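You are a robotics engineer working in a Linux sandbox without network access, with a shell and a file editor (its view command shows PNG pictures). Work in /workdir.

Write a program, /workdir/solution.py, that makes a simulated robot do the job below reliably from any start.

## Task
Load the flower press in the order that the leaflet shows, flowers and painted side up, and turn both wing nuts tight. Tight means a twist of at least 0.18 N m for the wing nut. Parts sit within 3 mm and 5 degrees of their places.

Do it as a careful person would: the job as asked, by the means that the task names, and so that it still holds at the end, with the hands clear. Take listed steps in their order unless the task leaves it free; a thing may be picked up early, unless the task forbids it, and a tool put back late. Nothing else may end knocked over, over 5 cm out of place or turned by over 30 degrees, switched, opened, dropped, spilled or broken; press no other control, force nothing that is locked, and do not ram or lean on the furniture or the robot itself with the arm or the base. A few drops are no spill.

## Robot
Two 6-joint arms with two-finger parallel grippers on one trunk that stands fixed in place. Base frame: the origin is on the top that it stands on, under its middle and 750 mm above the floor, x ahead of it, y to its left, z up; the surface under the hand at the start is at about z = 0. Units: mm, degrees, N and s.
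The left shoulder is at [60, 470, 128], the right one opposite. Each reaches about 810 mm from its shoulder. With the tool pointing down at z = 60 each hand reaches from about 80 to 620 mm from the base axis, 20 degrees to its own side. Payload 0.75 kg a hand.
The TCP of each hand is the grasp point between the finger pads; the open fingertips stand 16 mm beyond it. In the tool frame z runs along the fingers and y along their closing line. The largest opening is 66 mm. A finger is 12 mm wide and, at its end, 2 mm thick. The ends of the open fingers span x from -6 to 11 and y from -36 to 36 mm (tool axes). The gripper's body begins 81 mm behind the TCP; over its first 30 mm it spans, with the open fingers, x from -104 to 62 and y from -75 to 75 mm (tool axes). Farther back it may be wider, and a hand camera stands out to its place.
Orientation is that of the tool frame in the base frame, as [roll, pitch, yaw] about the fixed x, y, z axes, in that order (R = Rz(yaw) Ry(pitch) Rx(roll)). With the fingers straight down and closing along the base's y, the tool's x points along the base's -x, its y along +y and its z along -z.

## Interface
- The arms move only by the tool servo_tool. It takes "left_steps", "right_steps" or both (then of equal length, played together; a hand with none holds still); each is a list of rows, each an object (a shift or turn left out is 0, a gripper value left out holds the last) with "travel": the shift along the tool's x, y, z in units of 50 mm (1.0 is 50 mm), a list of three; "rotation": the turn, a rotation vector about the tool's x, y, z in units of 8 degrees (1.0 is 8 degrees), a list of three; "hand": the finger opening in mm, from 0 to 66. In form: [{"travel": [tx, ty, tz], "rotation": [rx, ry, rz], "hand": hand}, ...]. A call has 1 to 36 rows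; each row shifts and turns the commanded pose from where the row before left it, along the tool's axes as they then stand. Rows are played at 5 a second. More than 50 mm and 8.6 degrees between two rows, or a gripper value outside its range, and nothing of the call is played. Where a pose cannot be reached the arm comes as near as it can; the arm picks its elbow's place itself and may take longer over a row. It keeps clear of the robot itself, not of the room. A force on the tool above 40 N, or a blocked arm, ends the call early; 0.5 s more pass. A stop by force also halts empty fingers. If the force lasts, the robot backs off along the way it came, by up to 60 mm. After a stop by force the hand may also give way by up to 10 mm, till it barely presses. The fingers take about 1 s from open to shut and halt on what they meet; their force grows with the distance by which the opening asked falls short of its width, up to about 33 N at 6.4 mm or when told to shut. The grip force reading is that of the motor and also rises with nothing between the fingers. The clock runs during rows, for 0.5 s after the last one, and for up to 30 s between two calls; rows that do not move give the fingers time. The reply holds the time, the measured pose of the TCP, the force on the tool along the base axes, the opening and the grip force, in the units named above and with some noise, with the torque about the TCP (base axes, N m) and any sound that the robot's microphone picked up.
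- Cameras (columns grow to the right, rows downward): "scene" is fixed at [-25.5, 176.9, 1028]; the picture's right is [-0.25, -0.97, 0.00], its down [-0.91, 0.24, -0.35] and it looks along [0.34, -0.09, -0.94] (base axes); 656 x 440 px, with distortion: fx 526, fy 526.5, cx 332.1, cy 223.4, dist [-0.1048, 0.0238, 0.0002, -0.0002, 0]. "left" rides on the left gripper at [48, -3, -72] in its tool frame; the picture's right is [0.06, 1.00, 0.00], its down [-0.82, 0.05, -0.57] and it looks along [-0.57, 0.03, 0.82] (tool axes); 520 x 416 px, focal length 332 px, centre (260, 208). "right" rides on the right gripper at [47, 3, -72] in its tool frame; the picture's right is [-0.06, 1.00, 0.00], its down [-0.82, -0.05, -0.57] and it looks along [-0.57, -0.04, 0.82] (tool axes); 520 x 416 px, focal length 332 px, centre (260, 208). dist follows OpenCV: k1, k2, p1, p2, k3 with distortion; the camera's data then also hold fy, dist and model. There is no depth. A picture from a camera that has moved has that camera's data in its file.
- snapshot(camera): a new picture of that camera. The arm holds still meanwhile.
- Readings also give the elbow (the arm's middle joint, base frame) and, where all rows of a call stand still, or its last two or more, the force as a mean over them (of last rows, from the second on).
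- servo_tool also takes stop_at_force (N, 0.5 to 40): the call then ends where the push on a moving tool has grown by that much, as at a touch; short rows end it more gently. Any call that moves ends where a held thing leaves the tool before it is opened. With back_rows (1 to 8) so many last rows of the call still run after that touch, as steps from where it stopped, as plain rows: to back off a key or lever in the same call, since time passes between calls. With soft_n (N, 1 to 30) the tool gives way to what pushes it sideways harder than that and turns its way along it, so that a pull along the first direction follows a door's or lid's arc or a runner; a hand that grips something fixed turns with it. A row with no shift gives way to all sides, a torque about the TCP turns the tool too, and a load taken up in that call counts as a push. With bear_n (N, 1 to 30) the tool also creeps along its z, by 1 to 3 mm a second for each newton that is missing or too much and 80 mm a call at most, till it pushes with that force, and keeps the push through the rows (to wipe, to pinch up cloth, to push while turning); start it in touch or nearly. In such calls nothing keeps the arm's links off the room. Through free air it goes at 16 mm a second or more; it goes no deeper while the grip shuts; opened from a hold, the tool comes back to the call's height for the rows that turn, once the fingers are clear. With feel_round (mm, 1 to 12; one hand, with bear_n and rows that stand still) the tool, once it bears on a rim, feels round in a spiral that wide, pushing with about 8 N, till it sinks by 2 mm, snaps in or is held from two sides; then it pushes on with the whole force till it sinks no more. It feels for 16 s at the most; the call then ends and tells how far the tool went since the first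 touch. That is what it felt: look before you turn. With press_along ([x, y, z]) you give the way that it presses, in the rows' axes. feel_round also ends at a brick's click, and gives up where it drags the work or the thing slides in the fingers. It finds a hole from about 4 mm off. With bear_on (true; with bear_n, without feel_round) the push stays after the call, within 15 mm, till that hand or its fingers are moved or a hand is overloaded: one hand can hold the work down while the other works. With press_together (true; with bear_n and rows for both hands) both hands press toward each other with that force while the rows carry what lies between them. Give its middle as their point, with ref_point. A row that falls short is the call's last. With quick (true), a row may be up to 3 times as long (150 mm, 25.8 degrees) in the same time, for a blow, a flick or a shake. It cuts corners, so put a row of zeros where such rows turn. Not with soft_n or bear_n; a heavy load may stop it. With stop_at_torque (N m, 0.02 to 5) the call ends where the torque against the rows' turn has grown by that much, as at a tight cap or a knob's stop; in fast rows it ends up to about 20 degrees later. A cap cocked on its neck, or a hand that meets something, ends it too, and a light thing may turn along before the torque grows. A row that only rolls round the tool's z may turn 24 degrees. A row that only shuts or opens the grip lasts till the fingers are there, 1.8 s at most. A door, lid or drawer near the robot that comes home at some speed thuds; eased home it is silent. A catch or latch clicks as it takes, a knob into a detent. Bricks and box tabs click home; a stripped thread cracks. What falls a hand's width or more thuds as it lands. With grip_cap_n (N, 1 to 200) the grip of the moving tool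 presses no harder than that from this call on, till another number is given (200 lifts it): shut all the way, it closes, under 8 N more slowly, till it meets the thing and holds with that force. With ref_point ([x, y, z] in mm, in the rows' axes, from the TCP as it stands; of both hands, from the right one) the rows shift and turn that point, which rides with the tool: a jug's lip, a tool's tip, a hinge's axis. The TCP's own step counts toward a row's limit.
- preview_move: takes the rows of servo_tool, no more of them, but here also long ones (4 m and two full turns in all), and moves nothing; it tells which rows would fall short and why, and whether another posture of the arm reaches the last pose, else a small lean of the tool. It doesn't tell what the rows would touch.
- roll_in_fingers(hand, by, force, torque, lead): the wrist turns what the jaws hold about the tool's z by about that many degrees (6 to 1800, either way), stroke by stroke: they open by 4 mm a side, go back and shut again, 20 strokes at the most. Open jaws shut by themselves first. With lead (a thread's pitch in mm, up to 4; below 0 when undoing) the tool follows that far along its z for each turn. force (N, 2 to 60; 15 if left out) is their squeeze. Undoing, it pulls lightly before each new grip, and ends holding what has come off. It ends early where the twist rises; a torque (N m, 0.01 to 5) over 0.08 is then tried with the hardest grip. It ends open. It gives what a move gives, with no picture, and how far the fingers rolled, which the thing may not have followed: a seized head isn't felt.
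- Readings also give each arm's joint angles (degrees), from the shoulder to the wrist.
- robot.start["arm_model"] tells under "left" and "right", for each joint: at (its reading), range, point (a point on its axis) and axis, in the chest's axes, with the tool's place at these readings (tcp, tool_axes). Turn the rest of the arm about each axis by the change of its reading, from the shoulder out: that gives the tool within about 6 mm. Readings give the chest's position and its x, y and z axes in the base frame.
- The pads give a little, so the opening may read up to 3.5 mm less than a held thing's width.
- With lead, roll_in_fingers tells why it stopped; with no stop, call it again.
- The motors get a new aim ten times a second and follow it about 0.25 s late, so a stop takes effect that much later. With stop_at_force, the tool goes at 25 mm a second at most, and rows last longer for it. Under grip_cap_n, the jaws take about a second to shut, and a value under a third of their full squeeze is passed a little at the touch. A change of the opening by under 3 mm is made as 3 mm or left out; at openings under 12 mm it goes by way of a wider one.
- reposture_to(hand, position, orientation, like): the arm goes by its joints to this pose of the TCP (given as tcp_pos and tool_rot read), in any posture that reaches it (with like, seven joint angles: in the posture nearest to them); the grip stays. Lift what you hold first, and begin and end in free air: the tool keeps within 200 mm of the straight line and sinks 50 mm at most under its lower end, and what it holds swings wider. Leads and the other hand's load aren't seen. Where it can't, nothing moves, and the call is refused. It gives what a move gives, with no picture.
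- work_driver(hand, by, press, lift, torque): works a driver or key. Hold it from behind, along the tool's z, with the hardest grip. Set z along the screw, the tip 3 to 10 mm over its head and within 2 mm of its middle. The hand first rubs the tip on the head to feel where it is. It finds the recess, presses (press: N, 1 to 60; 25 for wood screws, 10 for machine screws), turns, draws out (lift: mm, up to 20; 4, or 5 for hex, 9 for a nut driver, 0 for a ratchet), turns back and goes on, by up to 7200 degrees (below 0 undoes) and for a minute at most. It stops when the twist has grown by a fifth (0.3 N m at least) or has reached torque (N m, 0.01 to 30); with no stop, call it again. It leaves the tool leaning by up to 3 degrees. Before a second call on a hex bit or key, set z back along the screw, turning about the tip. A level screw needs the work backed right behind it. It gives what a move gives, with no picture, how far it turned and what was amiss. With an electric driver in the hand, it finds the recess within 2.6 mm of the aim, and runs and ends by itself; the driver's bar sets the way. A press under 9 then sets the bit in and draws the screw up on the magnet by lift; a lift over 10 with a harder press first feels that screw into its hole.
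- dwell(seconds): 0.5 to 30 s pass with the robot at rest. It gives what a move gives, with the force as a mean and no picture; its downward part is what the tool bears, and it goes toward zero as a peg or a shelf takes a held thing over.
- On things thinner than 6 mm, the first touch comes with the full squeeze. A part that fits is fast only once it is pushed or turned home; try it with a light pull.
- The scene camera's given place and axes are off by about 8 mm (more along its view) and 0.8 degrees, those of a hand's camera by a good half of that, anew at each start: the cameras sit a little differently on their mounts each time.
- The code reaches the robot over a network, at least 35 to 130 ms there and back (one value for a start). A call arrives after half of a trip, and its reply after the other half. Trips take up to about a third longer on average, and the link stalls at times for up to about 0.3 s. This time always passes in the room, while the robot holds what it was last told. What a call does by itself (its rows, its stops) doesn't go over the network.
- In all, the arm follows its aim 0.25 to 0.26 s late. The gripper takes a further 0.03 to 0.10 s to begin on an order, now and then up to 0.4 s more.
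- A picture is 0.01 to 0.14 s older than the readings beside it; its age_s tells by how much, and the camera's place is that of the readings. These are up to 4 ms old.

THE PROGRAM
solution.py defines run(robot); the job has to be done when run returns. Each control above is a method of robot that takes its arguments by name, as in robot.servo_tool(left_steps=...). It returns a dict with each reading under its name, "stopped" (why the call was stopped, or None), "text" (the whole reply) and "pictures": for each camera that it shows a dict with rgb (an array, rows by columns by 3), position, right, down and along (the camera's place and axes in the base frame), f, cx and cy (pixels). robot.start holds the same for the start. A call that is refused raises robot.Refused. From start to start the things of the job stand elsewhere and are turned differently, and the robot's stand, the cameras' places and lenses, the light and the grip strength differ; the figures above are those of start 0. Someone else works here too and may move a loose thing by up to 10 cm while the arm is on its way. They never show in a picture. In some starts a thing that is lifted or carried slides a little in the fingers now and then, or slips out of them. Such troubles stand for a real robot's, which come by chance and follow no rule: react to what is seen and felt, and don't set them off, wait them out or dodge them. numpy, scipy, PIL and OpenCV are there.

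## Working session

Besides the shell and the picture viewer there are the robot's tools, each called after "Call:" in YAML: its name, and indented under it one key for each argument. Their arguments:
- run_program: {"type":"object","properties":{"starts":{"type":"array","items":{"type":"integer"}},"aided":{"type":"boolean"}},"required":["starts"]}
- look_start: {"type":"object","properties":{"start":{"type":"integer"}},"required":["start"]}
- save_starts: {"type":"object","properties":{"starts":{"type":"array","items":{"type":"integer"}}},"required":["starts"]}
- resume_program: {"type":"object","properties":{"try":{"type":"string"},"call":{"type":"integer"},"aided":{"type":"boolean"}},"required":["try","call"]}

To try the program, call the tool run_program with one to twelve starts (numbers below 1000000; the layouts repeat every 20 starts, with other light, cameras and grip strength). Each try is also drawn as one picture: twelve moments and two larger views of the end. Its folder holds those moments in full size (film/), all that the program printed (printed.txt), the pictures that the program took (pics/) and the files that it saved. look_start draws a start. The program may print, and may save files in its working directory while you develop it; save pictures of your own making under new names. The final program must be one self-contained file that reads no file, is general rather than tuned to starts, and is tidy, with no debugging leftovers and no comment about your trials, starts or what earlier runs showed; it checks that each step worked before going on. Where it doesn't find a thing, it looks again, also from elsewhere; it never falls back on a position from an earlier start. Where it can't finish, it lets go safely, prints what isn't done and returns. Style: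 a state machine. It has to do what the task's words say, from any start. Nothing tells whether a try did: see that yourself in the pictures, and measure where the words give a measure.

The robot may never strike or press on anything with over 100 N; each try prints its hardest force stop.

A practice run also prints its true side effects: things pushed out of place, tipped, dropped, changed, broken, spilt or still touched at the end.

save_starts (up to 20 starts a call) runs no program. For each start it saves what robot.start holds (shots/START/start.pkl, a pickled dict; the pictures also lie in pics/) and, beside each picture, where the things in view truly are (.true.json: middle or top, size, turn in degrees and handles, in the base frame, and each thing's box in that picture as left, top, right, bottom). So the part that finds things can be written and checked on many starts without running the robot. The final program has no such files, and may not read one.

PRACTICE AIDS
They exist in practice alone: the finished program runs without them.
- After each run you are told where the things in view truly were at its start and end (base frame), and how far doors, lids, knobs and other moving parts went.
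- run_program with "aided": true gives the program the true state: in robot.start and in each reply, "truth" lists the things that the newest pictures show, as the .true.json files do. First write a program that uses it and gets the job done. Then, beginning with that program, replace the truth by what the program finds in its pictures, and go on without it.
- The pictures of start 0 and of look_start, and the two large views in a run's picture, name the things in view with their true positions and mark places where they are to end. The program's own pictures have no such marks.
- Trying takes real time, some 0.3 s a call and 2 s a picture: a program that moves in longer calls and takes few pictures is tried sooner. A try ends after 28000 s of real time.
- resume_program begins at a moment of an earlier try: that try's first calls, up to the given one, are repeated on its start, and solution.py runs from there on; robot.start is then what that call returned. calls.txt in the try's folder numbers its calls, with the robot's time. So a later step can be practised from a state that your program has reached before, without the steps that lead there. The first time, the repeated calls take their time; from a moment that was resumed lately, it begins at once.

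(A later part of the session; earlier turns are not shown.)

```bash
cd /workdir && ls && cat build.sh && wc -l src/*.py && diff -r src old/src_049 && echo same
```

```text
__pycache__
build.sh
cal0.pkl
cal1.py
cal2.py
cal3.pkl
cal3.py
cal6.pkl
calb0.pkl
calb3.pkl
calb6.pkl
col.py
colours.pkl
dev.py
e1.py
e2.py
ex2.py
ex3.py
ex4.py
ex5.py
exp1.py
fing.py
fing2.py
hk.py
lib.py
mont.py
moves.pkl
nx.py
off.py
old
pics
platecols.pkl
plateviews.pkl
pm.py
press.py
ringviews.pkl
runs
sag.pkl
shots
small0.pkl
small1.pkl
small10.pkl
small11.pkl
small12.pkl
small15.pkl
small16.pkl
small9.pkl
solution.py
src
start0
sub.py
t1.py
t10.py
t11.py
t12.py
t13.py
t14.py
t15.py
t16.py
t17.py
t18.py
t19.py
t2.py
t20.py
t21.py
t22.py
t23.py
t24.py
t3.py
t30.py
t31.py
t32.py
t33.py
t34.py
t35.py
t4.py
t40.py
t41.py
t42.py
t43.py
t44.py
t45.py
t46.py
t47.py
t48.py
t49.py
t5.py
t50.py
t51.py
t52.py
t53.py
t54.py
t55.py
t56.py
t57.py
t6.py
t60.py
t61.py
t62.py
t63.py
t64.py
t65.py
t66.py
t67.py
t68.py
t7.py
t8.py
t9.py
v
vis0.py
#!/bin/bash
cd /workdir; cat src/*.py > press.py
   228 src/a_head.py
   596 src/b_view.py
   325 src/c_arm.py
   113 src/d_hand.py
   161 src/e_job.py
   184 src/f_plates.py
   220 src/g_nuts.py
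   195 src/h_states.py
  2022 total
same
```

```bash
cd /workdir && cat src/a_head.py src/b_view.py
```

```text
"""Loads the flower press in the leaflet's order and tightens both wing nuts.

Lengths are in mm, angles in degrees. A pose is a 4 x 4 matrix. "Read" poses are those the motors
report; "true" poses include the joint and camera errors, which each arm measures with its own camera.
"""
import collections
import itertools

import cv2
import numpy as np
from scipy.optimize import linear_sum_assignment

# Parts
PLATE_LENGTH, PLATE_WIDTH, HOLE_X, HOLE_R = 170.0, 52.0, 68.0, 3.4
THICKNESS = {"card": 4.0, "lavender": 4.0, "fern": 4.0, "daisy": 4.0, "board": 10.0, "spacer": 13.0, "washer": 2.0,
             "nut": 16.5}
RING_RADIUS = {"spacer": 10.0, "washer": 10.8}
RING_BEVEL = {"spacer": 0.75, "washer": 0.3}
BASE_LENGTH, BASE_WIDTH, BASE_TOP, BASE_SIDE = 209.0, 83.3, 14.2, 10.5
BOLT_R, BOLT_TOP = 3.0, 80.0
# A wing nut's frame lies midway between its wing tips, with y along the wings.
HUB_R, HUB_TOP, HUB_MIDDLE, WING_HALF, NUT_MIDDLE, NUT_SPAN, PITCH = 6.8, -7.2, -11.8, 1.6, -6.5, 36.8, 1.0
WING = np.array([(6, -14.9), (9.4, -13.9), (17.4, -4.2), (18.4, 0.3), (16.1, 4), (11.9, 4.1), (8.1, -0.4), (5.3, -6.7)])
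RAIL_TOP, TRAY_FLOOR, TRAY_RIM = 14.0, 5.0, 12.0

# Hand, in the tool frame. The finger's outline is given from its inner face at the tip.
FINGER = np.array([[13.8, 12.4, -10.0], [8.2, 1.8, 16.1], [8.2, 0.2, 16.1], [-1.5, 0.1, 15.9], [-15.8, 4.0, -25.0]])
TIP_X, TIP_Z, PAD_X, OPEN = 3.3, 16.0, 2.5, 66.0
TRAVEL_Z = 125.0
HAND_BOXES = [((-120, -26, -137), (-40, 26, -92)), ((-25, -78, -97), (25, 78, -71)), ((20, -15, -92), (62, 15, -69)),
              ((-30, -58, -72), (30, 58, -30)), ((-45, -45, -265), (45, 45, -97))]
HAND_POINTS = np.array([point for low, high in HAND_BOXES for point in itertools.product(*np.linspace(low, high, 3).T)])

# The leaflet is a standing tent card. Its frame lies in the middle of its front foot, with x toward its back.
LEAFLET_WIDTH, LEAFLET_HEIGHT, LEAFLET_LEAN = 420.0, 265.0, 28.0

# Both hands reach both bolts from straight above only while the base lies along x at this place.
WORK_X, BASE_GYRATION = 270.0, 105.0

# A nut is run down in full strokes for this many degrees, then in steps till the wrist reads this twist (N m).
# The reading includes the wrist's friction, so it is set well above the 0.18 N m asked for.
FREE_RUN, FULL_RUN, TIGHT = 1700.0, 2400.0, 0.42
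# The fingers turn a nut as a fork astride its hub: their opening, the angle at which they meet the wings,
# and how far short of that they close.
FORK, FORK_PLAY, FORK_SLACK = 20.0, 45.0, 20.0

# How far its command leads a joint that slides against its friction, and the pattern that shakes the joints loose.
FRICTION = np.array([0.2, 0.6, 0.5, 0.2, 0.35, 0.35])
QUIVER = np.array([0.4, 0.7, -0.8, 0.35, 0.5, 0.4])
SHOULDER = np.eye(6)[1]
# Row by row, how the joints help a sinking part to find the bolts: all but the shoulder, or the wrist alone in circles.
TREMBLE = np.outer(1.3 * np.array([0, -1, 1, -1, 1, -1, 1, -1]), QUIVER * (1 - SHOULDER))
STIR = np.tile([(0, 0, 0, 0.6 * a, 0.75 * b, 0) for a, b in ((1, 1), (-1, 1), (-1, -1), (1, -1))], (3, 1))

X, Y, Z = np.eye(3)
UPSIDE_DOWN = np.diag([-1.0, 1.0, -1.0])


class Trouble(Exception):
    """A step did not work out."""


# ---------------------------------------------------------------- geometry

def rot(vector):
    return cv2.Rodrigues(np.radians(np.asarray(vector, float)))[0]


def rotvec(matrix):
    return np.degrees(cv2.Rodrigues(np.ascontiguousarray(matrix[:3, :3]))[0].ravel())


def frame(rotation=None, position=(0, 0, 0)):
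    pose = np.eye(4)
    if rotation is not None:
        pose[:3, :3] = rotation
    pose[:3, 3] = position
    return pose


def shift(x=0.0, y=0.0, z=0.0):
    return frame(None, (x, y, z))


def turn(axis, angle):
    return frame(rot(np.asarray(axis, float) * angle))


def flat(x, y, z, yaw):
    return frame(rot(Z * yaw), (x, y, z))


def twist(six):
    return frame(rot(six[3:]), six[:3])


def untwist(pose):
    return np.r_[pose[:3, 3], rotvec(pose)]


def inv(pose):
    return frame(pose[:3, :3].T, -pose[:3, :3].T @ pose[:3, 3])


def apply(pose, points):
    return np.asarray(points, float) @ pose[:3, :3].T + pose[:3, 3]


def unit(vector):
    return vector / (np.linalg.norm(vector, axis=-1, keepdims=True) + 1e-12)


def heading(pose):
    return np.degrees(np.arctan2(pose[1, 0], pose[0, 0]))


def tilt(pose):
    return np.degrees(np.arccos(np.clip(pose[2, 2], -1, 1)))


def wrap(angle, period=360.0):
    return (angle + period / 2) % period - period / 2


def levelled(pose, z, near):
    """A pose laid level at height z, and turned by half a turn if that brings its heading closer to near."""
    return flat(*pose[:2, 3], z, near + wrap(heading(pose) - near, 180))


def apart(a, b):
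    """Level distance between two poses."""
    return np.linalg.norm(a[:2, 3] - b[:2, 3])


def pointing_down(position, yaw, pitch=0.0):
    """A tool pose whose camera faces along the heading yaw; pitch turns its gaze toward the vertical."""
    return frame(rot(Z * yaw) @ rot(Y * pitch) @ UPSIDE_DOWN, position)


def astride(point, across, down, depth):
    """The tool pose that closes along across, points as near to down as it can, and has a point at this depth."""
    down = unit(down - across * (across @ down))
    return frame(np.c_[np.cross(across, down), across, down], point) @ shift(-PAD_X, 0, -depth)


def above_floor(pose, opening, floor):
    """A tool pose drawn back along the fingers, if need be, till their tips clear this height."""
    tips = apply(pose, [(x, y, TIP_Z) for x in FINGER[2:4, 0] for y in (opening / 2, -opening / 2)])
    return pose @ shift(z=max(0.0, floor - tips[:, 2].min()) / pose[2, 2])


def gauss_newton(residuals, x, rounds, step=0.01):
    """Minimises the sum of squares of what residuals(x) gives; returns x and the normal matrix."""
    for _ in range(rounds):
        r = residuals(x)
        jac = np.stack([(residuals(x + e * step) - r) / step for e in np.eye(len(x))], 1)
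        normal = jac.T @ jac + 1e-9 * np.eye(len(x))
        x = x - np.linalg.solve(normal, jac.T @ r)
    return x, normal


class Chain:
    """The kinematics of one arm."""

    MOVING = [0, 1, 3, 4, 5, 6]

    def __init__(self, start, side):
        model = start["arm_model"][side]
        chest = frame(np.array(start["chest axes"]).T, start["chest position"])
        self.home = np.array(model["at"])[self.MOVING]
        self.limits = np.array(model["range"])[self.MOVING]
        self.points = apply(chest, np.array(model["point"])[self.MOVING])
        self.axes = unit(np.array(model["axis"])[self.MOVING] @ chest[:3, :3].T)
        self.tool = read_pose(start, side)
        self.shoulder = self.points[1]

    def forward(self, q):
        """The tool's pose, and each joint's axis and a point on it."""
        pose, axes, points = np.eye(4), [], []
        for axis, point, angle in zip(self.axes, self.points, q - self.home):
            axes.append(pose[:3, :3] @ axis)
            points.append(pose[:3, :3] @ point + pose[:3, 3])
            rotation = rot(axis * angle)
            pose = pose @ frame(rotation, point - rotation @ point)
        return pose @ self.tool, np.array(axes), np.array(points)

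    def pose(self, q):
        return self.forward(q)[0]

    def jacobian(self, q):
        pose, axes, points = self.forward(q)
        return pose, np.vstack([np.radians(np.cross(axes, pose[:3, 3] - points)).T, axes.T])

    def inverse(self, pose, q=None):
        """Joint angles for a pose, elbow up and wrist unflipped unless q says otherwise; None if there are none."""
        seeded = q is not None
        if not seeded:
            q = self.home * [1, 1, 1, 0, 1, 1]
            way, was = pose[:2, 3] - self.shoulder[:2], self.tool[:2, 3] - self.shoulder[:2]
            q[0] += self.axes[0, 2] * wrap(np.degrees(np.arctan2(way[1], way[0]) - np.arctan2(was[1], was[0])))
            rest = self.pose(q)[:3, :3].T @ pose[:3, :3]
            spin = np.degrees(np.arctan2(rest[1, 0] - rest[0, 1], rest[0, 0] + rest[1, 1]))
            q[5] += spin * np.sign(self.axes[5] @ self.tool[:3, 2])
        for _ in range(40):
            now, jac = self.jacobian(q)
            error = np.r_[pose[:3, 3] - now[:3, 3], rotvec(pose[:3, :3] @ now[:3, :3].T)]
            if np.abs(error).max() < 2e-3:
                return q if seeded else np.r_[q[:5], wrap(q[5])]
            change = np.linalg.solve(jac.T @ jac + 1e-6 * np.eye(6), jac.T @ error)
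            q = q + change * min(1.0, 20 / np.abs(change).max())
        return None

    def margin(self, q):
        """Degrees left to the nearest joint limit, stretched elbow or straight wrist."""
        if q is None:
            return -1e3
        return min((q - self.limits[:, 0]).min(), (self.limits[:, 1] - q).min(), q[2] - 12, q[4] - 12)


def read_pose(reply, side):
    roll, pitch, yaw = reply[side + "_tool_rot"]
    return frame(rot(Z * yaw) @ rot(Y * pitch) @ rot(X * roll), reply[side + "_tcp_pos"])


def camera_pose(picture):
    u, _, vt = np.linalg.svd(np.array([picture["right"], picture["down"], picture["along"]], float).T)
    return frame(u @ vt, picture["position"])


# ---------------------------------------------------------------- outlines
# An outline is, for an eye given in the thing's frame: edge points, outward normals and tangents.

def join(*outlines):
    return tuple(np.vstack(parts) for parts in zip(*outlines))


def level_edge(points, normals):
    return points, normals, np.cross(Z, normals)


def slab_outline(eye, length, width, height):
    """The silhouette of a slab with round corners whose top is at z = 0."""
    xs, ys = np.linspace(6 - length / 2, length / 2 - 6, 40), np.linspace(6 - width / 2, width / 2 - 6, 16)
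    points = np.array([(x, s * width / 2, 0) for s in (1, -1) for x in xs]
                      + [(s * length / 2, y, 0) for s in (1, -1) for y in ys])
    normals = np.array([Y * s for s in (1, -1) for _ in xs] + [X * s for s in (1, -1) for _ in ys])
    points[((eye - points) * normals).sum(1) > 0, 2] = -height
    return level_edge(points, normals)


def circle_outline(centre, radius, count=16, eye=None, side=0):
    """A level circle; with an eye, only its near (side 1) or far (side -1) part."""
    angles = np.arange(count) * 2 * np.pi / count
    normals = np.c_[np.cos(angles), np.sin(angles), 0 * angles]
    if side:
        normals = normals[side * (normals @ (eye - centre) - radius) > 0]
    return level_edge(centre + radius * normals, normals)


def rod_outline(eye, centre, radius, low, high, count):
    """The two flanks of an upright cylinder."""
    way = eye[:2] - centre[:2]
    middle, half = np.arctan2(way[1], way[0]), np.arccos(min(1.0, radius / (np.linalg.norm(way) + 1e-6)))
    normals = np.repeat([[np.cos(a), np.sin(a), 0] for a in (middle + half, middle - half)], count, 0)
    points = np.r_[centre[:2], 0] + radius * normals + np.outer(np.tile(np.linspace(low, high, count), 2), Z)
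    return points, normals, np.tile(Z, (2 * count, 1))


def plate_outline(kind):
    def outline(eye):
        return join(slab_outline(eye, PLATE_LENGTH, PLATE_WIDTH, THICKNESS[kind]),
                    circle_outline(X * HOLE_X, HOLE_R), circle_outline(-X * HOLE_X, HOLE_R))
    return outline


def ring_outline(kind):
    """A spacer or a washer whose top is at z = 0."""
    radius, height, bevel = RING_RADIUS[kind], THICKNESS[kind], RING_BEVEL[kind]

    def outline(eye):
        parts = [circle_outline(-bevel * Z, radius, 56, eye, -1), circle_outline((bevel - height) * Z, radius, 56, eye, 1)]
        if kind == "spacer":
            return join(*parts, circle_outline(0 * Z, HOLE_R, 20))
        if np.hypot(*eye[:2]) > 0.3 * eye[2] and eye[2] < 120:
            parts.append(circle_outline(0 * Z, radius - bevel, 56, eye, 1))
        return join(*parts, circle_outline(0 * Z, HOLE_R, 28, eye, 1), circle_outline(-height * Z, HOLE_R, 28, eye, -1))
    return outline


def nut_bodies():
    """The corners of a wing nut's hub and of both its wings."""
    rim = circle_outline(0 * Z, HUB_R, 20)[0]
    wing = np.array([(x, y, z) for y, z in WING for x in (WING_HALF, -WING_HALF)])
    return [np.vstack([rim + Z * (0.3 - THICKNESS["nut"]), rim + Z * (HUB_TOP - 0.3)]), wing, wing * [1, -1, 1]]


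def nut_outline(eye, bodies=nut_bodies()):
    """The silhouette of a wing nut."""
    ahead = unit(Z * NUT_MIDDLE - eye)
    side = unit(np.cross(ahead, X if abs(ahead[0]) < 0.7 else Y))
    axes = np.array([side, np.cross(ahead, side)])

    def seen(points):
        return (points - eye) @ axes.T / ((points - eye) @ ahead)[:, None] * np.linalg.norm(eye)

    hulls = [body[cv2.convexHull(seen(body).astype(np.float32), returnPoints=False).ravel()] for body in bodies]
    parts = []
    for hull in hulls:
        edges = np.roll(hull, -1, 0) - hull
        ends = np.r_[0, np.cumsum(np.linalg.norm(edges @ axes.T, axis=1))]
        along = np.arange(0.5, ends[-1], 1.3)
        edge = np.searchsorted(ends, along) - 1
        points = hull[edge] + ((along - ends[edge]) / np.diff(ends)[edge])[:, None] * edges[edge]
        normals, outside = unit(np.cross(edges[edge], ahead)), np.ones(len(points), bool)
        for other in hulls:
            if other is not hull:
                corners = seen(other)
                inward = unit(np.roll(corners, -1, 0) - corners)[:, ::-1] * [-1, 1]
                outside &= ((seen(points)[:, None] - corners) * inward).sum(2).min(1) < -0.4
        parts.append((points[outside], normals[outside], unit(edges[edge])[outside]))
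    return join(*parts)


def wings_outline(eye):
    """What shows of a wing nut while fingers hold its hub."""
    outline = nut_outline(eye)
    return tuple(part[abs(outline[0][:, 1]) > HUB_R + 1.7] for part in outline)


def behind_box(eye, points, low, high):
    """Which points a box hides from the eye."""
    ray = points - eye + 1e-9
    a, b = (np.asarray(low) - eye) / ray, (np.asarray(high) - eye) / ray
    enter, leave = np.minimum(a, b).max(1), np.maximum(a, b).min(1)
    return (enter < leave) & (enter < 1) & (leave > 0)


def base_outline(stack, covered=(0.0, 0.0)):
    """The base under plates of this height; covered tells how far other parts reach up each bolt beyond that."""
    def outline(eye):
        parts, top = [slab_outline(eye, BASE_LENGTH, BASE_WIDTH, BASE_SIDE)], BOLT_TOP - BASE_TOP
        for x, extra in zip((HOLE_X, -HOLE_X), covered):
            low = stack + extra + 4
            if low < top - 3:
                parts.append(rod_outline(eye, X * x, BOLT_R, low, top - 2, max(4, int((top - low) / 3))))
                parts.append(circle_outline(np.array([x, 0, top - 0.4]), BOLT_R - 0.1, 24, eye, -1))
        points, normals, tangents = join(*parts)
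        half = np.array([PLATE_LENGTH / 2 + 3, PLATE_WIDTH / 2 + 3, 0])
        keep = ~behind_box(eye, points, -half, half + Z * (stack + 1)) | (stack == 0)
        return points[keep], normals[keep], tangents[keep]
    return outline


def finger_outline(opening):
< truncated lines 355-579 >
...+ 0.3 * hues.std((0, 1)).sum()

    def from_above(self, z, scale=2.5, reach=330.0):
        """A grid of points on the level z round the spot looked at, their pixels and which are visible."""
        middle = self.on_level(self.centre - [0, 60], z)
        steps = np.arange(-reach, reach, scale)
        grid = np.dstack([*np.meshgrid(middle[0] + steps, middle[1] + steps), np.full((len(steps),) * 2, z)])
        pixels = self.pixels(grid)
        steep = np.linalg.norm(grid[..., :2] - self.camera[:2, 3], axis=2) < 1.8 * (self.camera[2, 3] - z)
        return grid, pixels, self.sees(pixels) & steep

    def stencil(self, z, layers, period=180, most=4, scale=2.5):
        """Level poses at which coloured boxes match best.

        Each layer is (colour mask, weight, box, box cut out of it), a box being (middle x, length, width).
        """
        grid, pixels, visible = self.from_above(z, scale)
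        steps = np.arange(-125, 125.1, scale)
        xs, ys = np.meshgrid(steps, steps)
        maps = [self.sample(layer[0].astype(np.float32), pixels) * visible for layer in layers]
        visible = visible.astype(np.float32)
        best, best_yaw = np.full(visible.shape, -9.0), np.zeros(visible.shape)
        for yaw in range(0, period, 6):
            c, s = np.cos(np.radians(yaw)), np.sin(np.radians(yaw))
            u, v, score = c * xs + s * ys, c * ys - s * xs, 0
            for image, (_, weight, *boxes) in zip(maps, layers):
                inside = [(abs(u - x) <= length / 2) & (abs(v) <= width / 2) for x, length, width in boxes]
                kernel = (inside[0] & ~inside[1] if len(boxes) > 1 else inside[0]).astype(np.float32)
                kernel /= kernel.sum()
                cover = cv2.filter2D(visible, -1, kernel, borderType=cv2.BORDER_CONSTANT)
                share = cv2.filter2D(image, -1, kernel, borderType=cv2.BORDER_CONSTANT)
                score = score + weight * share / (0.3 + 0.7 * cover)
            best_yaw[score > best] = yaw
            best = np.maximum(best, score)
        found = []
        for _ in range(most):
            at = np.unravel_index(best.argmax(), best.shape)
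            found.append((best[at], flat(*grid[at], best_yaw[at])))
            local = apply(inv(found[-1][1]), grid)
            best[(abs(local[..., 0]) < 100) & (abs(local[..., 1]) < 45)] = -9
        return found

    def share(self, mask, pose, length, width):
        """The part of a level box's visible area that the mask covers, and the part that is visible."""
        xs, ys = np.meshgrid(np.linspace(-length / 2, length / 2, 41), np.linspace(-width / 2, width / 2, 15))
        pixels = self.pixels(apply(pose, np.dstack([xs, ys, 0 * xs])))
        visible = self.sees(pixels)
        return (self.sample(mask.astype(np.float32), pixels) * visible).sum() / max(1, visible.sum()), visible.mean()

    def plate_kind(self, pose):
        """Which plate lies at this pose, or None; pale papers go by their flowers, as bright light bleaches them."""
        shares = {name: self.share(self.colour(name), pose, PLATE_LENGTH - 10, PLATE_WIDTH - 8)[0] for name in COLOURS}
        pale = shares["plain"] + shares["pink"] + shares["blue"] > 0.35
        tests = {"card": shares["tan"] > 0.65, "board": shares["teal"] > 0.4,
                 "fern": pale and (shares["leaf"] > 0.04 or shares["pink"] > 0.4),
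                 "lavender": pale and shares["purple"] > 0.025,
                 "daisy": shares["blue"] > 0.3 or (shares["plain"] + shares["blue"] > 0.75 and shares["yolk"] > 0.006)}
        return next((kind for kind, passed in tests.items() if passed), None)

    def leaning_plate(self, kind, pose):
        """The best fit of a plate that is seen near this pose but need not lie level."""
        outline, camera, fits = plate_outline(kind), self.camera, []
        for roll, pitch in itertools.product(range(-36, 37, 12), range(-16, 17, 8)):
            lean = turn(Y, pitch) @ turn(X, roll)
            z = max(pose[2, 3], THICKNESS[kind] + abs(lean[2, :2]) @ (PLATE_LENGTH, PLATE_WIDTH) / 2)
            start = inv(camera) @ flat(*self.on_level(self.pixels(pose[:3, 3]), z), heading(pose)) @ lean
            fits.append(self.fit(outline, self.slide(outline, start, 10, 6), (8, 8, 12, 6, 4, 6), (9, 6, 4, 3, 2, 2)))
        fit = max(fits, key=lambda fit: fit.count)
        fit.pose = camera @ fit.pose
        return fit

    def plates(self, kind, leaning=False):
        """Fits of all plates of this kind in view: on the tray's rails, lower down or, if asked for, leaning."""
        whole, around = (0, PLATE_LENGTH, PLATE_WIDTH), (0, PLATE_LENGTH + 24, PLATE_WIDTH + 24)
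        mask = self.colour({"card": "tan", "lavender": "purple", "fern": "leaf", "daisy": "blue", "board": "teal"}[kind])
        if kind in ("lavender", "fern"):
            paper = self.colour("plain") | self.colour("pink") & (kind == "fern")
            flower = (31, 50, 28) if kind == "lavender" else (0, 112, 28)
            layers = [(mask, 1.2, flower), (mask | paper, 0.4, whole), (mask | paper, -0.3, around, whole)]
        else:
            layers = [(mask, 1, whole, (0, 110, 30)), (mask, -1, around, whole)]
        if mask.sum() < 100:
            return []
        fits = []
        for level in (RAIL_TOP, 0.0):
            z = level + THICKNESS[kind]
            for score, pose in self.stencil(z, layers, 360 if kind == "lavender" else 180, 4 if kind == "card" else 1):
                if score > 0.4 and all(apart(pose, other.pose) > 35 for other in fits):
                    fit = self.locate(plate_outline(kind), pose, 8, 6)
                    if leaning and not fit.good(count=50):
                        fit = self.leaning_plate(kind, pose)
                    if fit.good(count=50) and self.plate_kind(fit.pose) == kind:
                        fits.append(fit)
            if fits and kind != "card":
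                break
        return fits

    def base(self, stack, covered):
        """The fit of the press's base, if it is in view."""
        mask, whole = self.colour("tan"), (0, BASE_LENGTH + 4, BASE_WIDTH + 4)
        around = (0, BASE_LENGTH + 34, BASE_WIDTH + 34)
        layers = [(mask, 1, whole, (0, PLATE_LENGTH, PLATE_WIDTH)), (mask | self.colour("tray"), -1, around, whole)]
        for score, pose in self.stencil(BASE_TOP - 3, layers, most=2):
            if score > 0.35:
                fit = self.locate(base_outline(stack, covered), shift(z=3) @ pose, 10, 6)
                if fit.good():
                    return fit
        return None

    def rings(self, kind, z):
        """Fits of the spacers or washers in view whose tops lie at about this height."""
        grid, pixels, visible = self.from_above(z, 1.0, 230.0)
        lab, radius = self.sample(self.lab, pixels), RING_RADIUS[kind]
        tint = self.sample(self.colour("tan" if kind == "spacer" else "steel").astype(np.float32), pixels) * visible
        face, rim, bore = np.zeros((3, *visible.shape), np.float32)
        for angle in np.arange(12) * np.pi / 6:
            def at(image, distance):
                return np.roll(image, np.round(distance * np.array([np.sin(angle), np.cos(angle)])).astype(int), (0, 1))
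            face += at(tint, 7) / 12
            rim += np.minimum(np.linalg.norm(at(lab, radius + 2.5) - at(lab, radius - 2.5), axis=2) / 9, 1) / 12
            bore += np.minimum(np.linalg.norm(at(lab, 6) - at(lab, 2), axis=2) / 12, 1) / 12
        score, fits = face * rim * bore, []
        while score.max() > 0.3 and len(fits) < 6:
            spot = grid[np.unravel_index(score.argmax(), score.shape)]
            score[np.linalg.norm(grid - spot, axis=2) < 16] = 0
            fit = self.fit(ring_outline(kind), inv(self.camera) @ shift(*spot), (3, 3, 3, 1, 1, 1), (4, 3, 2, 2))
            fit.pose = self.camera @ fit.pose
            fits.append(fit)
        return fits

    def shows_plate(self, kind, pose):
        """Whether a plate lies at this pose; a card's edges hardly show against the base, so its colour has to do."""
        fit = self.locate(plate_outline(kind), pose, 6, 2)
        LOG.append((kind, round(fit.share, 2), fit.count, self.plate_kind(pose), (fit.pose - pose)[:3, 3]))  # dev
        if kind == "card":
            return self.plate_kind(pose) == kind
        return self.plate_kind(fit.pose) == kind and fit.good(0.55) and np.linalg.norm((fit.pose - pose)[:3, 3]) < 7

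    def shows_ring(self, kind, pose):
        """Whether a spacer or a washer sits level on a bolt at this pose."""
        outline = ring_outline(kind)
        start = self.camera @ self.slide(outline, inv(self.camera) @ pose, 7.5, 0, 1.5)
        fit = triangulate([self], outline, start, (2, 2, 1.5, 1, 1, 0.1), (7, 5, 4, 3))
        pixels = self.pixels(apply(fit.pose, [circle_outline(0 * Z, radius, 24)[0] for radius in (6, 7, 8, 9)]))
        red, blue = (np.median(self.sample(image, pixels)) for image in (self.red, self.blue))
        LOG.append((kind, round(fit.share, 2), fit.count, round(red, 2), round(blue, 2), (fit.pose - pose)[:3, 3]))  # dev
        return fit.good(0.55, 25) and apart(fit.pose, pose) < 8.5 and red > -0.2 and (blue < -0.1) == (kind == "spacer")

    def brassiness(self):
        """From 0 to 1, how much each pixel looks like brass; a glaring highlight may be."""
        yellow = np.clip((-self.blue - 0.3) / 0.3, 0, 1) * (self.red > -0.08) * (self.bright > 0.12)
        return np.maximum(yellow, 0.6 * np.clip((self.bright - 1.0) / 0.1, 0, 1)).astype(np.float32)

    def brass_spots(self, z):
        """Places at this height where there is about a nut's worth of brass."""
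        grid, pixels, visible = self.from_above(z, 2.0, 260.0)
        brass = self.sample(self.colour("brass").astype(np.float32), pixels) * visible
        amount = 4 * cv2.filter2D(brass, -1, cv2.getStructuringElement(cv2.MORPH_ELLIPSE, (25, 25)).astype(np.float32))
        spots = []
        while amount.max() > 45 and len(spots) < 5:
            near = np.linalg.norm(grid - grid[np.unravel_index(amount.argmax(), amount.shape)], axis=2) < 25
            spots.append(np.average(grid[near], 0, brass[near] + 1e-6))
            amount[np.linalg.norm(grid - spots[-1], axis=2) < 42] = 0
        return spots

    def nut_guesses(self, outline, poses, plane, most=8):
        """Those of these poses, shifted within a plane, in which a nut's silhouette best matches the brass."""
        image, into, guesses = cv2.GaussianBlur(self.brassiness(), (0, 0), 1.0), inv(self.camera), []
        grid, middle = np.arange(-12, 12.1, 1.5), apply(poses[0], Z * NUT_MIDDLE)
        offsets = np.array([(a, b) for a in grid for b in grid]) @ plane
        moved = self.pixels(middle + offsets) - self.pixels(middle)
        for pose in poses:
            _, pixels, across = self.trace(outline, into @ pose)
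            tried = pixels + moved[:, None]
            if len(pixels) > 20:
                score = (self.sample(image, tried - 2.5 * across) - self.sample(image, tried + 2.5 * across)).sum(1)
                guesses.append((score.max() / (len(pixels) + 30), shift(*offsets[score.argmax()]) @ pose))
        return [pose for _, pose in sorted(guesses, key=lambda guess: -guess[0])[:most]]


def locate_nut(views, outline, poses, plane, spread):
    """The best fit of a wing nut that is in about one of these poses, give or take a shift within a plane."""
    guesses = views[0].nut_guesses(outline, poses, plane)
    fits = [triangulate(views, outline, pose, spread, (9, 6, 4, 3, 3, 2)) for pose in guesses]
    return max(fits, key=lambda fit: fit.share, default=Fit(None))


# ---------------------------------------------------------------- the leaflet

# How strongly a panel that shows each plate is tinted green, yellow, pink and blue.
DRAWN = {"card": (0.01, 0.33, 0.01, 0.01), "lavender": (0.0, 0.13, 0.02, 0.0), "fern": (0.0, 0.12, 0.14, 0.0),
         "daisy": (0.12, 0.13, 0.02, 0.07), "board": (0.42, 0.13, 0.0, 0.0)}


def stroke(y, height, length, slope=0.0):
    """Points along a line on the leaflet's sheet, given by its middle, in the leaflet's frame."""
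    along = np.linspace(-length / 2, length / 2, 14)
    return apply(turn(Y, LEAFLET_LEAN), np.c_[0 * along, y + along, height + slope * along])


def locate_leaflet(views):
    """The leaflet's pose, found by its two drawings of the finished press, and how well they match (0 to 1)."""
    teal = np.vstack([stroke(-143, 38, 80), stroke(-143, 57, 80), stroke(-22, 53, 70, 0.25)])
    brown = np.vstack([stroke(-143, 29, 100), stroke(-143, 66, 100), stroke(-15, 29, 80, 0.24)])
    paper = np.vstack([stroke(-143, 16, 100), stroke(-143, 79, 100), stroke(-15, 14, 80, 0.24)])
    layers = []
    for view in views:
        tints = [np.clip(-view.red / 0.3, 0, 1), np.clip(-view.blue / 0.35, 0, 1) * (view.red > 0)]
        layers += [(view, image.astype(np.float32), points)
                   for image, points in zip(tints + [1 - np.maximum(*tints)], (teal, brown, paper))]

    def search(middle, reach, step):
        xs, ys, yaws = (np.arange(m - r, m + r + 0.1, s) for m, r, s in zip(middle, reach, step))
        places, best = np.array([(x, y, 0) for x in xs for y in ys]), (-1, middle)
        for yaw in yaws:
            hits, seen = np.zeros((2, len(layers), len(places)))
            for i, (view, image, points) in enumerate(layers):
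                pixels = view.pixels(apply(turn(Z, yaw), points) + places[:, None])
                visible = view.sees(pixels)
                hits[i], seen[i] = (view.sample(image, pixels) * visible).mean(1), visible.mean(1)
            hits, seen = (values.reshape(-1, 3, len(places)).sum(0) for values in (hits, seen))
            score = (hits / np.maximum(seen, 0.9)).prod(0) ** (1 / 3)
            best = max(best, (score.max(), (*places[score.argmax(), :2], yaw)))
        return best

    score, (x, y, yaw) = search(search((550, 20, 0), (102, 228, 16), (6, 8, 8))[1], (9, 9, 6), (1.5, 1.5, 1))
    return flat(x, y, 0, yaw), score


def read_leaflet(views, leaflet):
    """The plates that panels 2 to 9 show, in order; None if a panel is not in view."""
    kinds, costs = ["card"] * 3 + list(DRAWN), []
    for panel in range(1, 9):
        y, height = 161 - 79.5 * (panel % 5), 218 - 85 * (panel // 5)
        patch, tints = apply(leaflet, [stroke(y, height + up, 50, 0.25) for up in np.arange(-22, 22.1, 1.5)]), []
        for view in views:
            if view.sees(view.pixels(patch)).all():
                rgb = view.sample(view.rgb, view.pixels(patch)).reshape(-1, 3)
                rgb = rgb / np.median(rgb[rgb.sum(1) >= np.percentile(rgb.sum(1), 75)], 0)
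                red, blue = np.log(rgb[:, [0, 2]] / rgb[:, [1]]).T
                tints.append(np.percentile([-red, -blue, red + blue, blue], 90, axis=1))
        if not tints:
            return None
        costs.append([np.linalg.norm(np.mean(tints, 0) - DRAWN[kind]) for kind in kinds])
    return [kinds[column] for column in linear_sum_assignment(costs)[1]]
LOG = []  # dev
```

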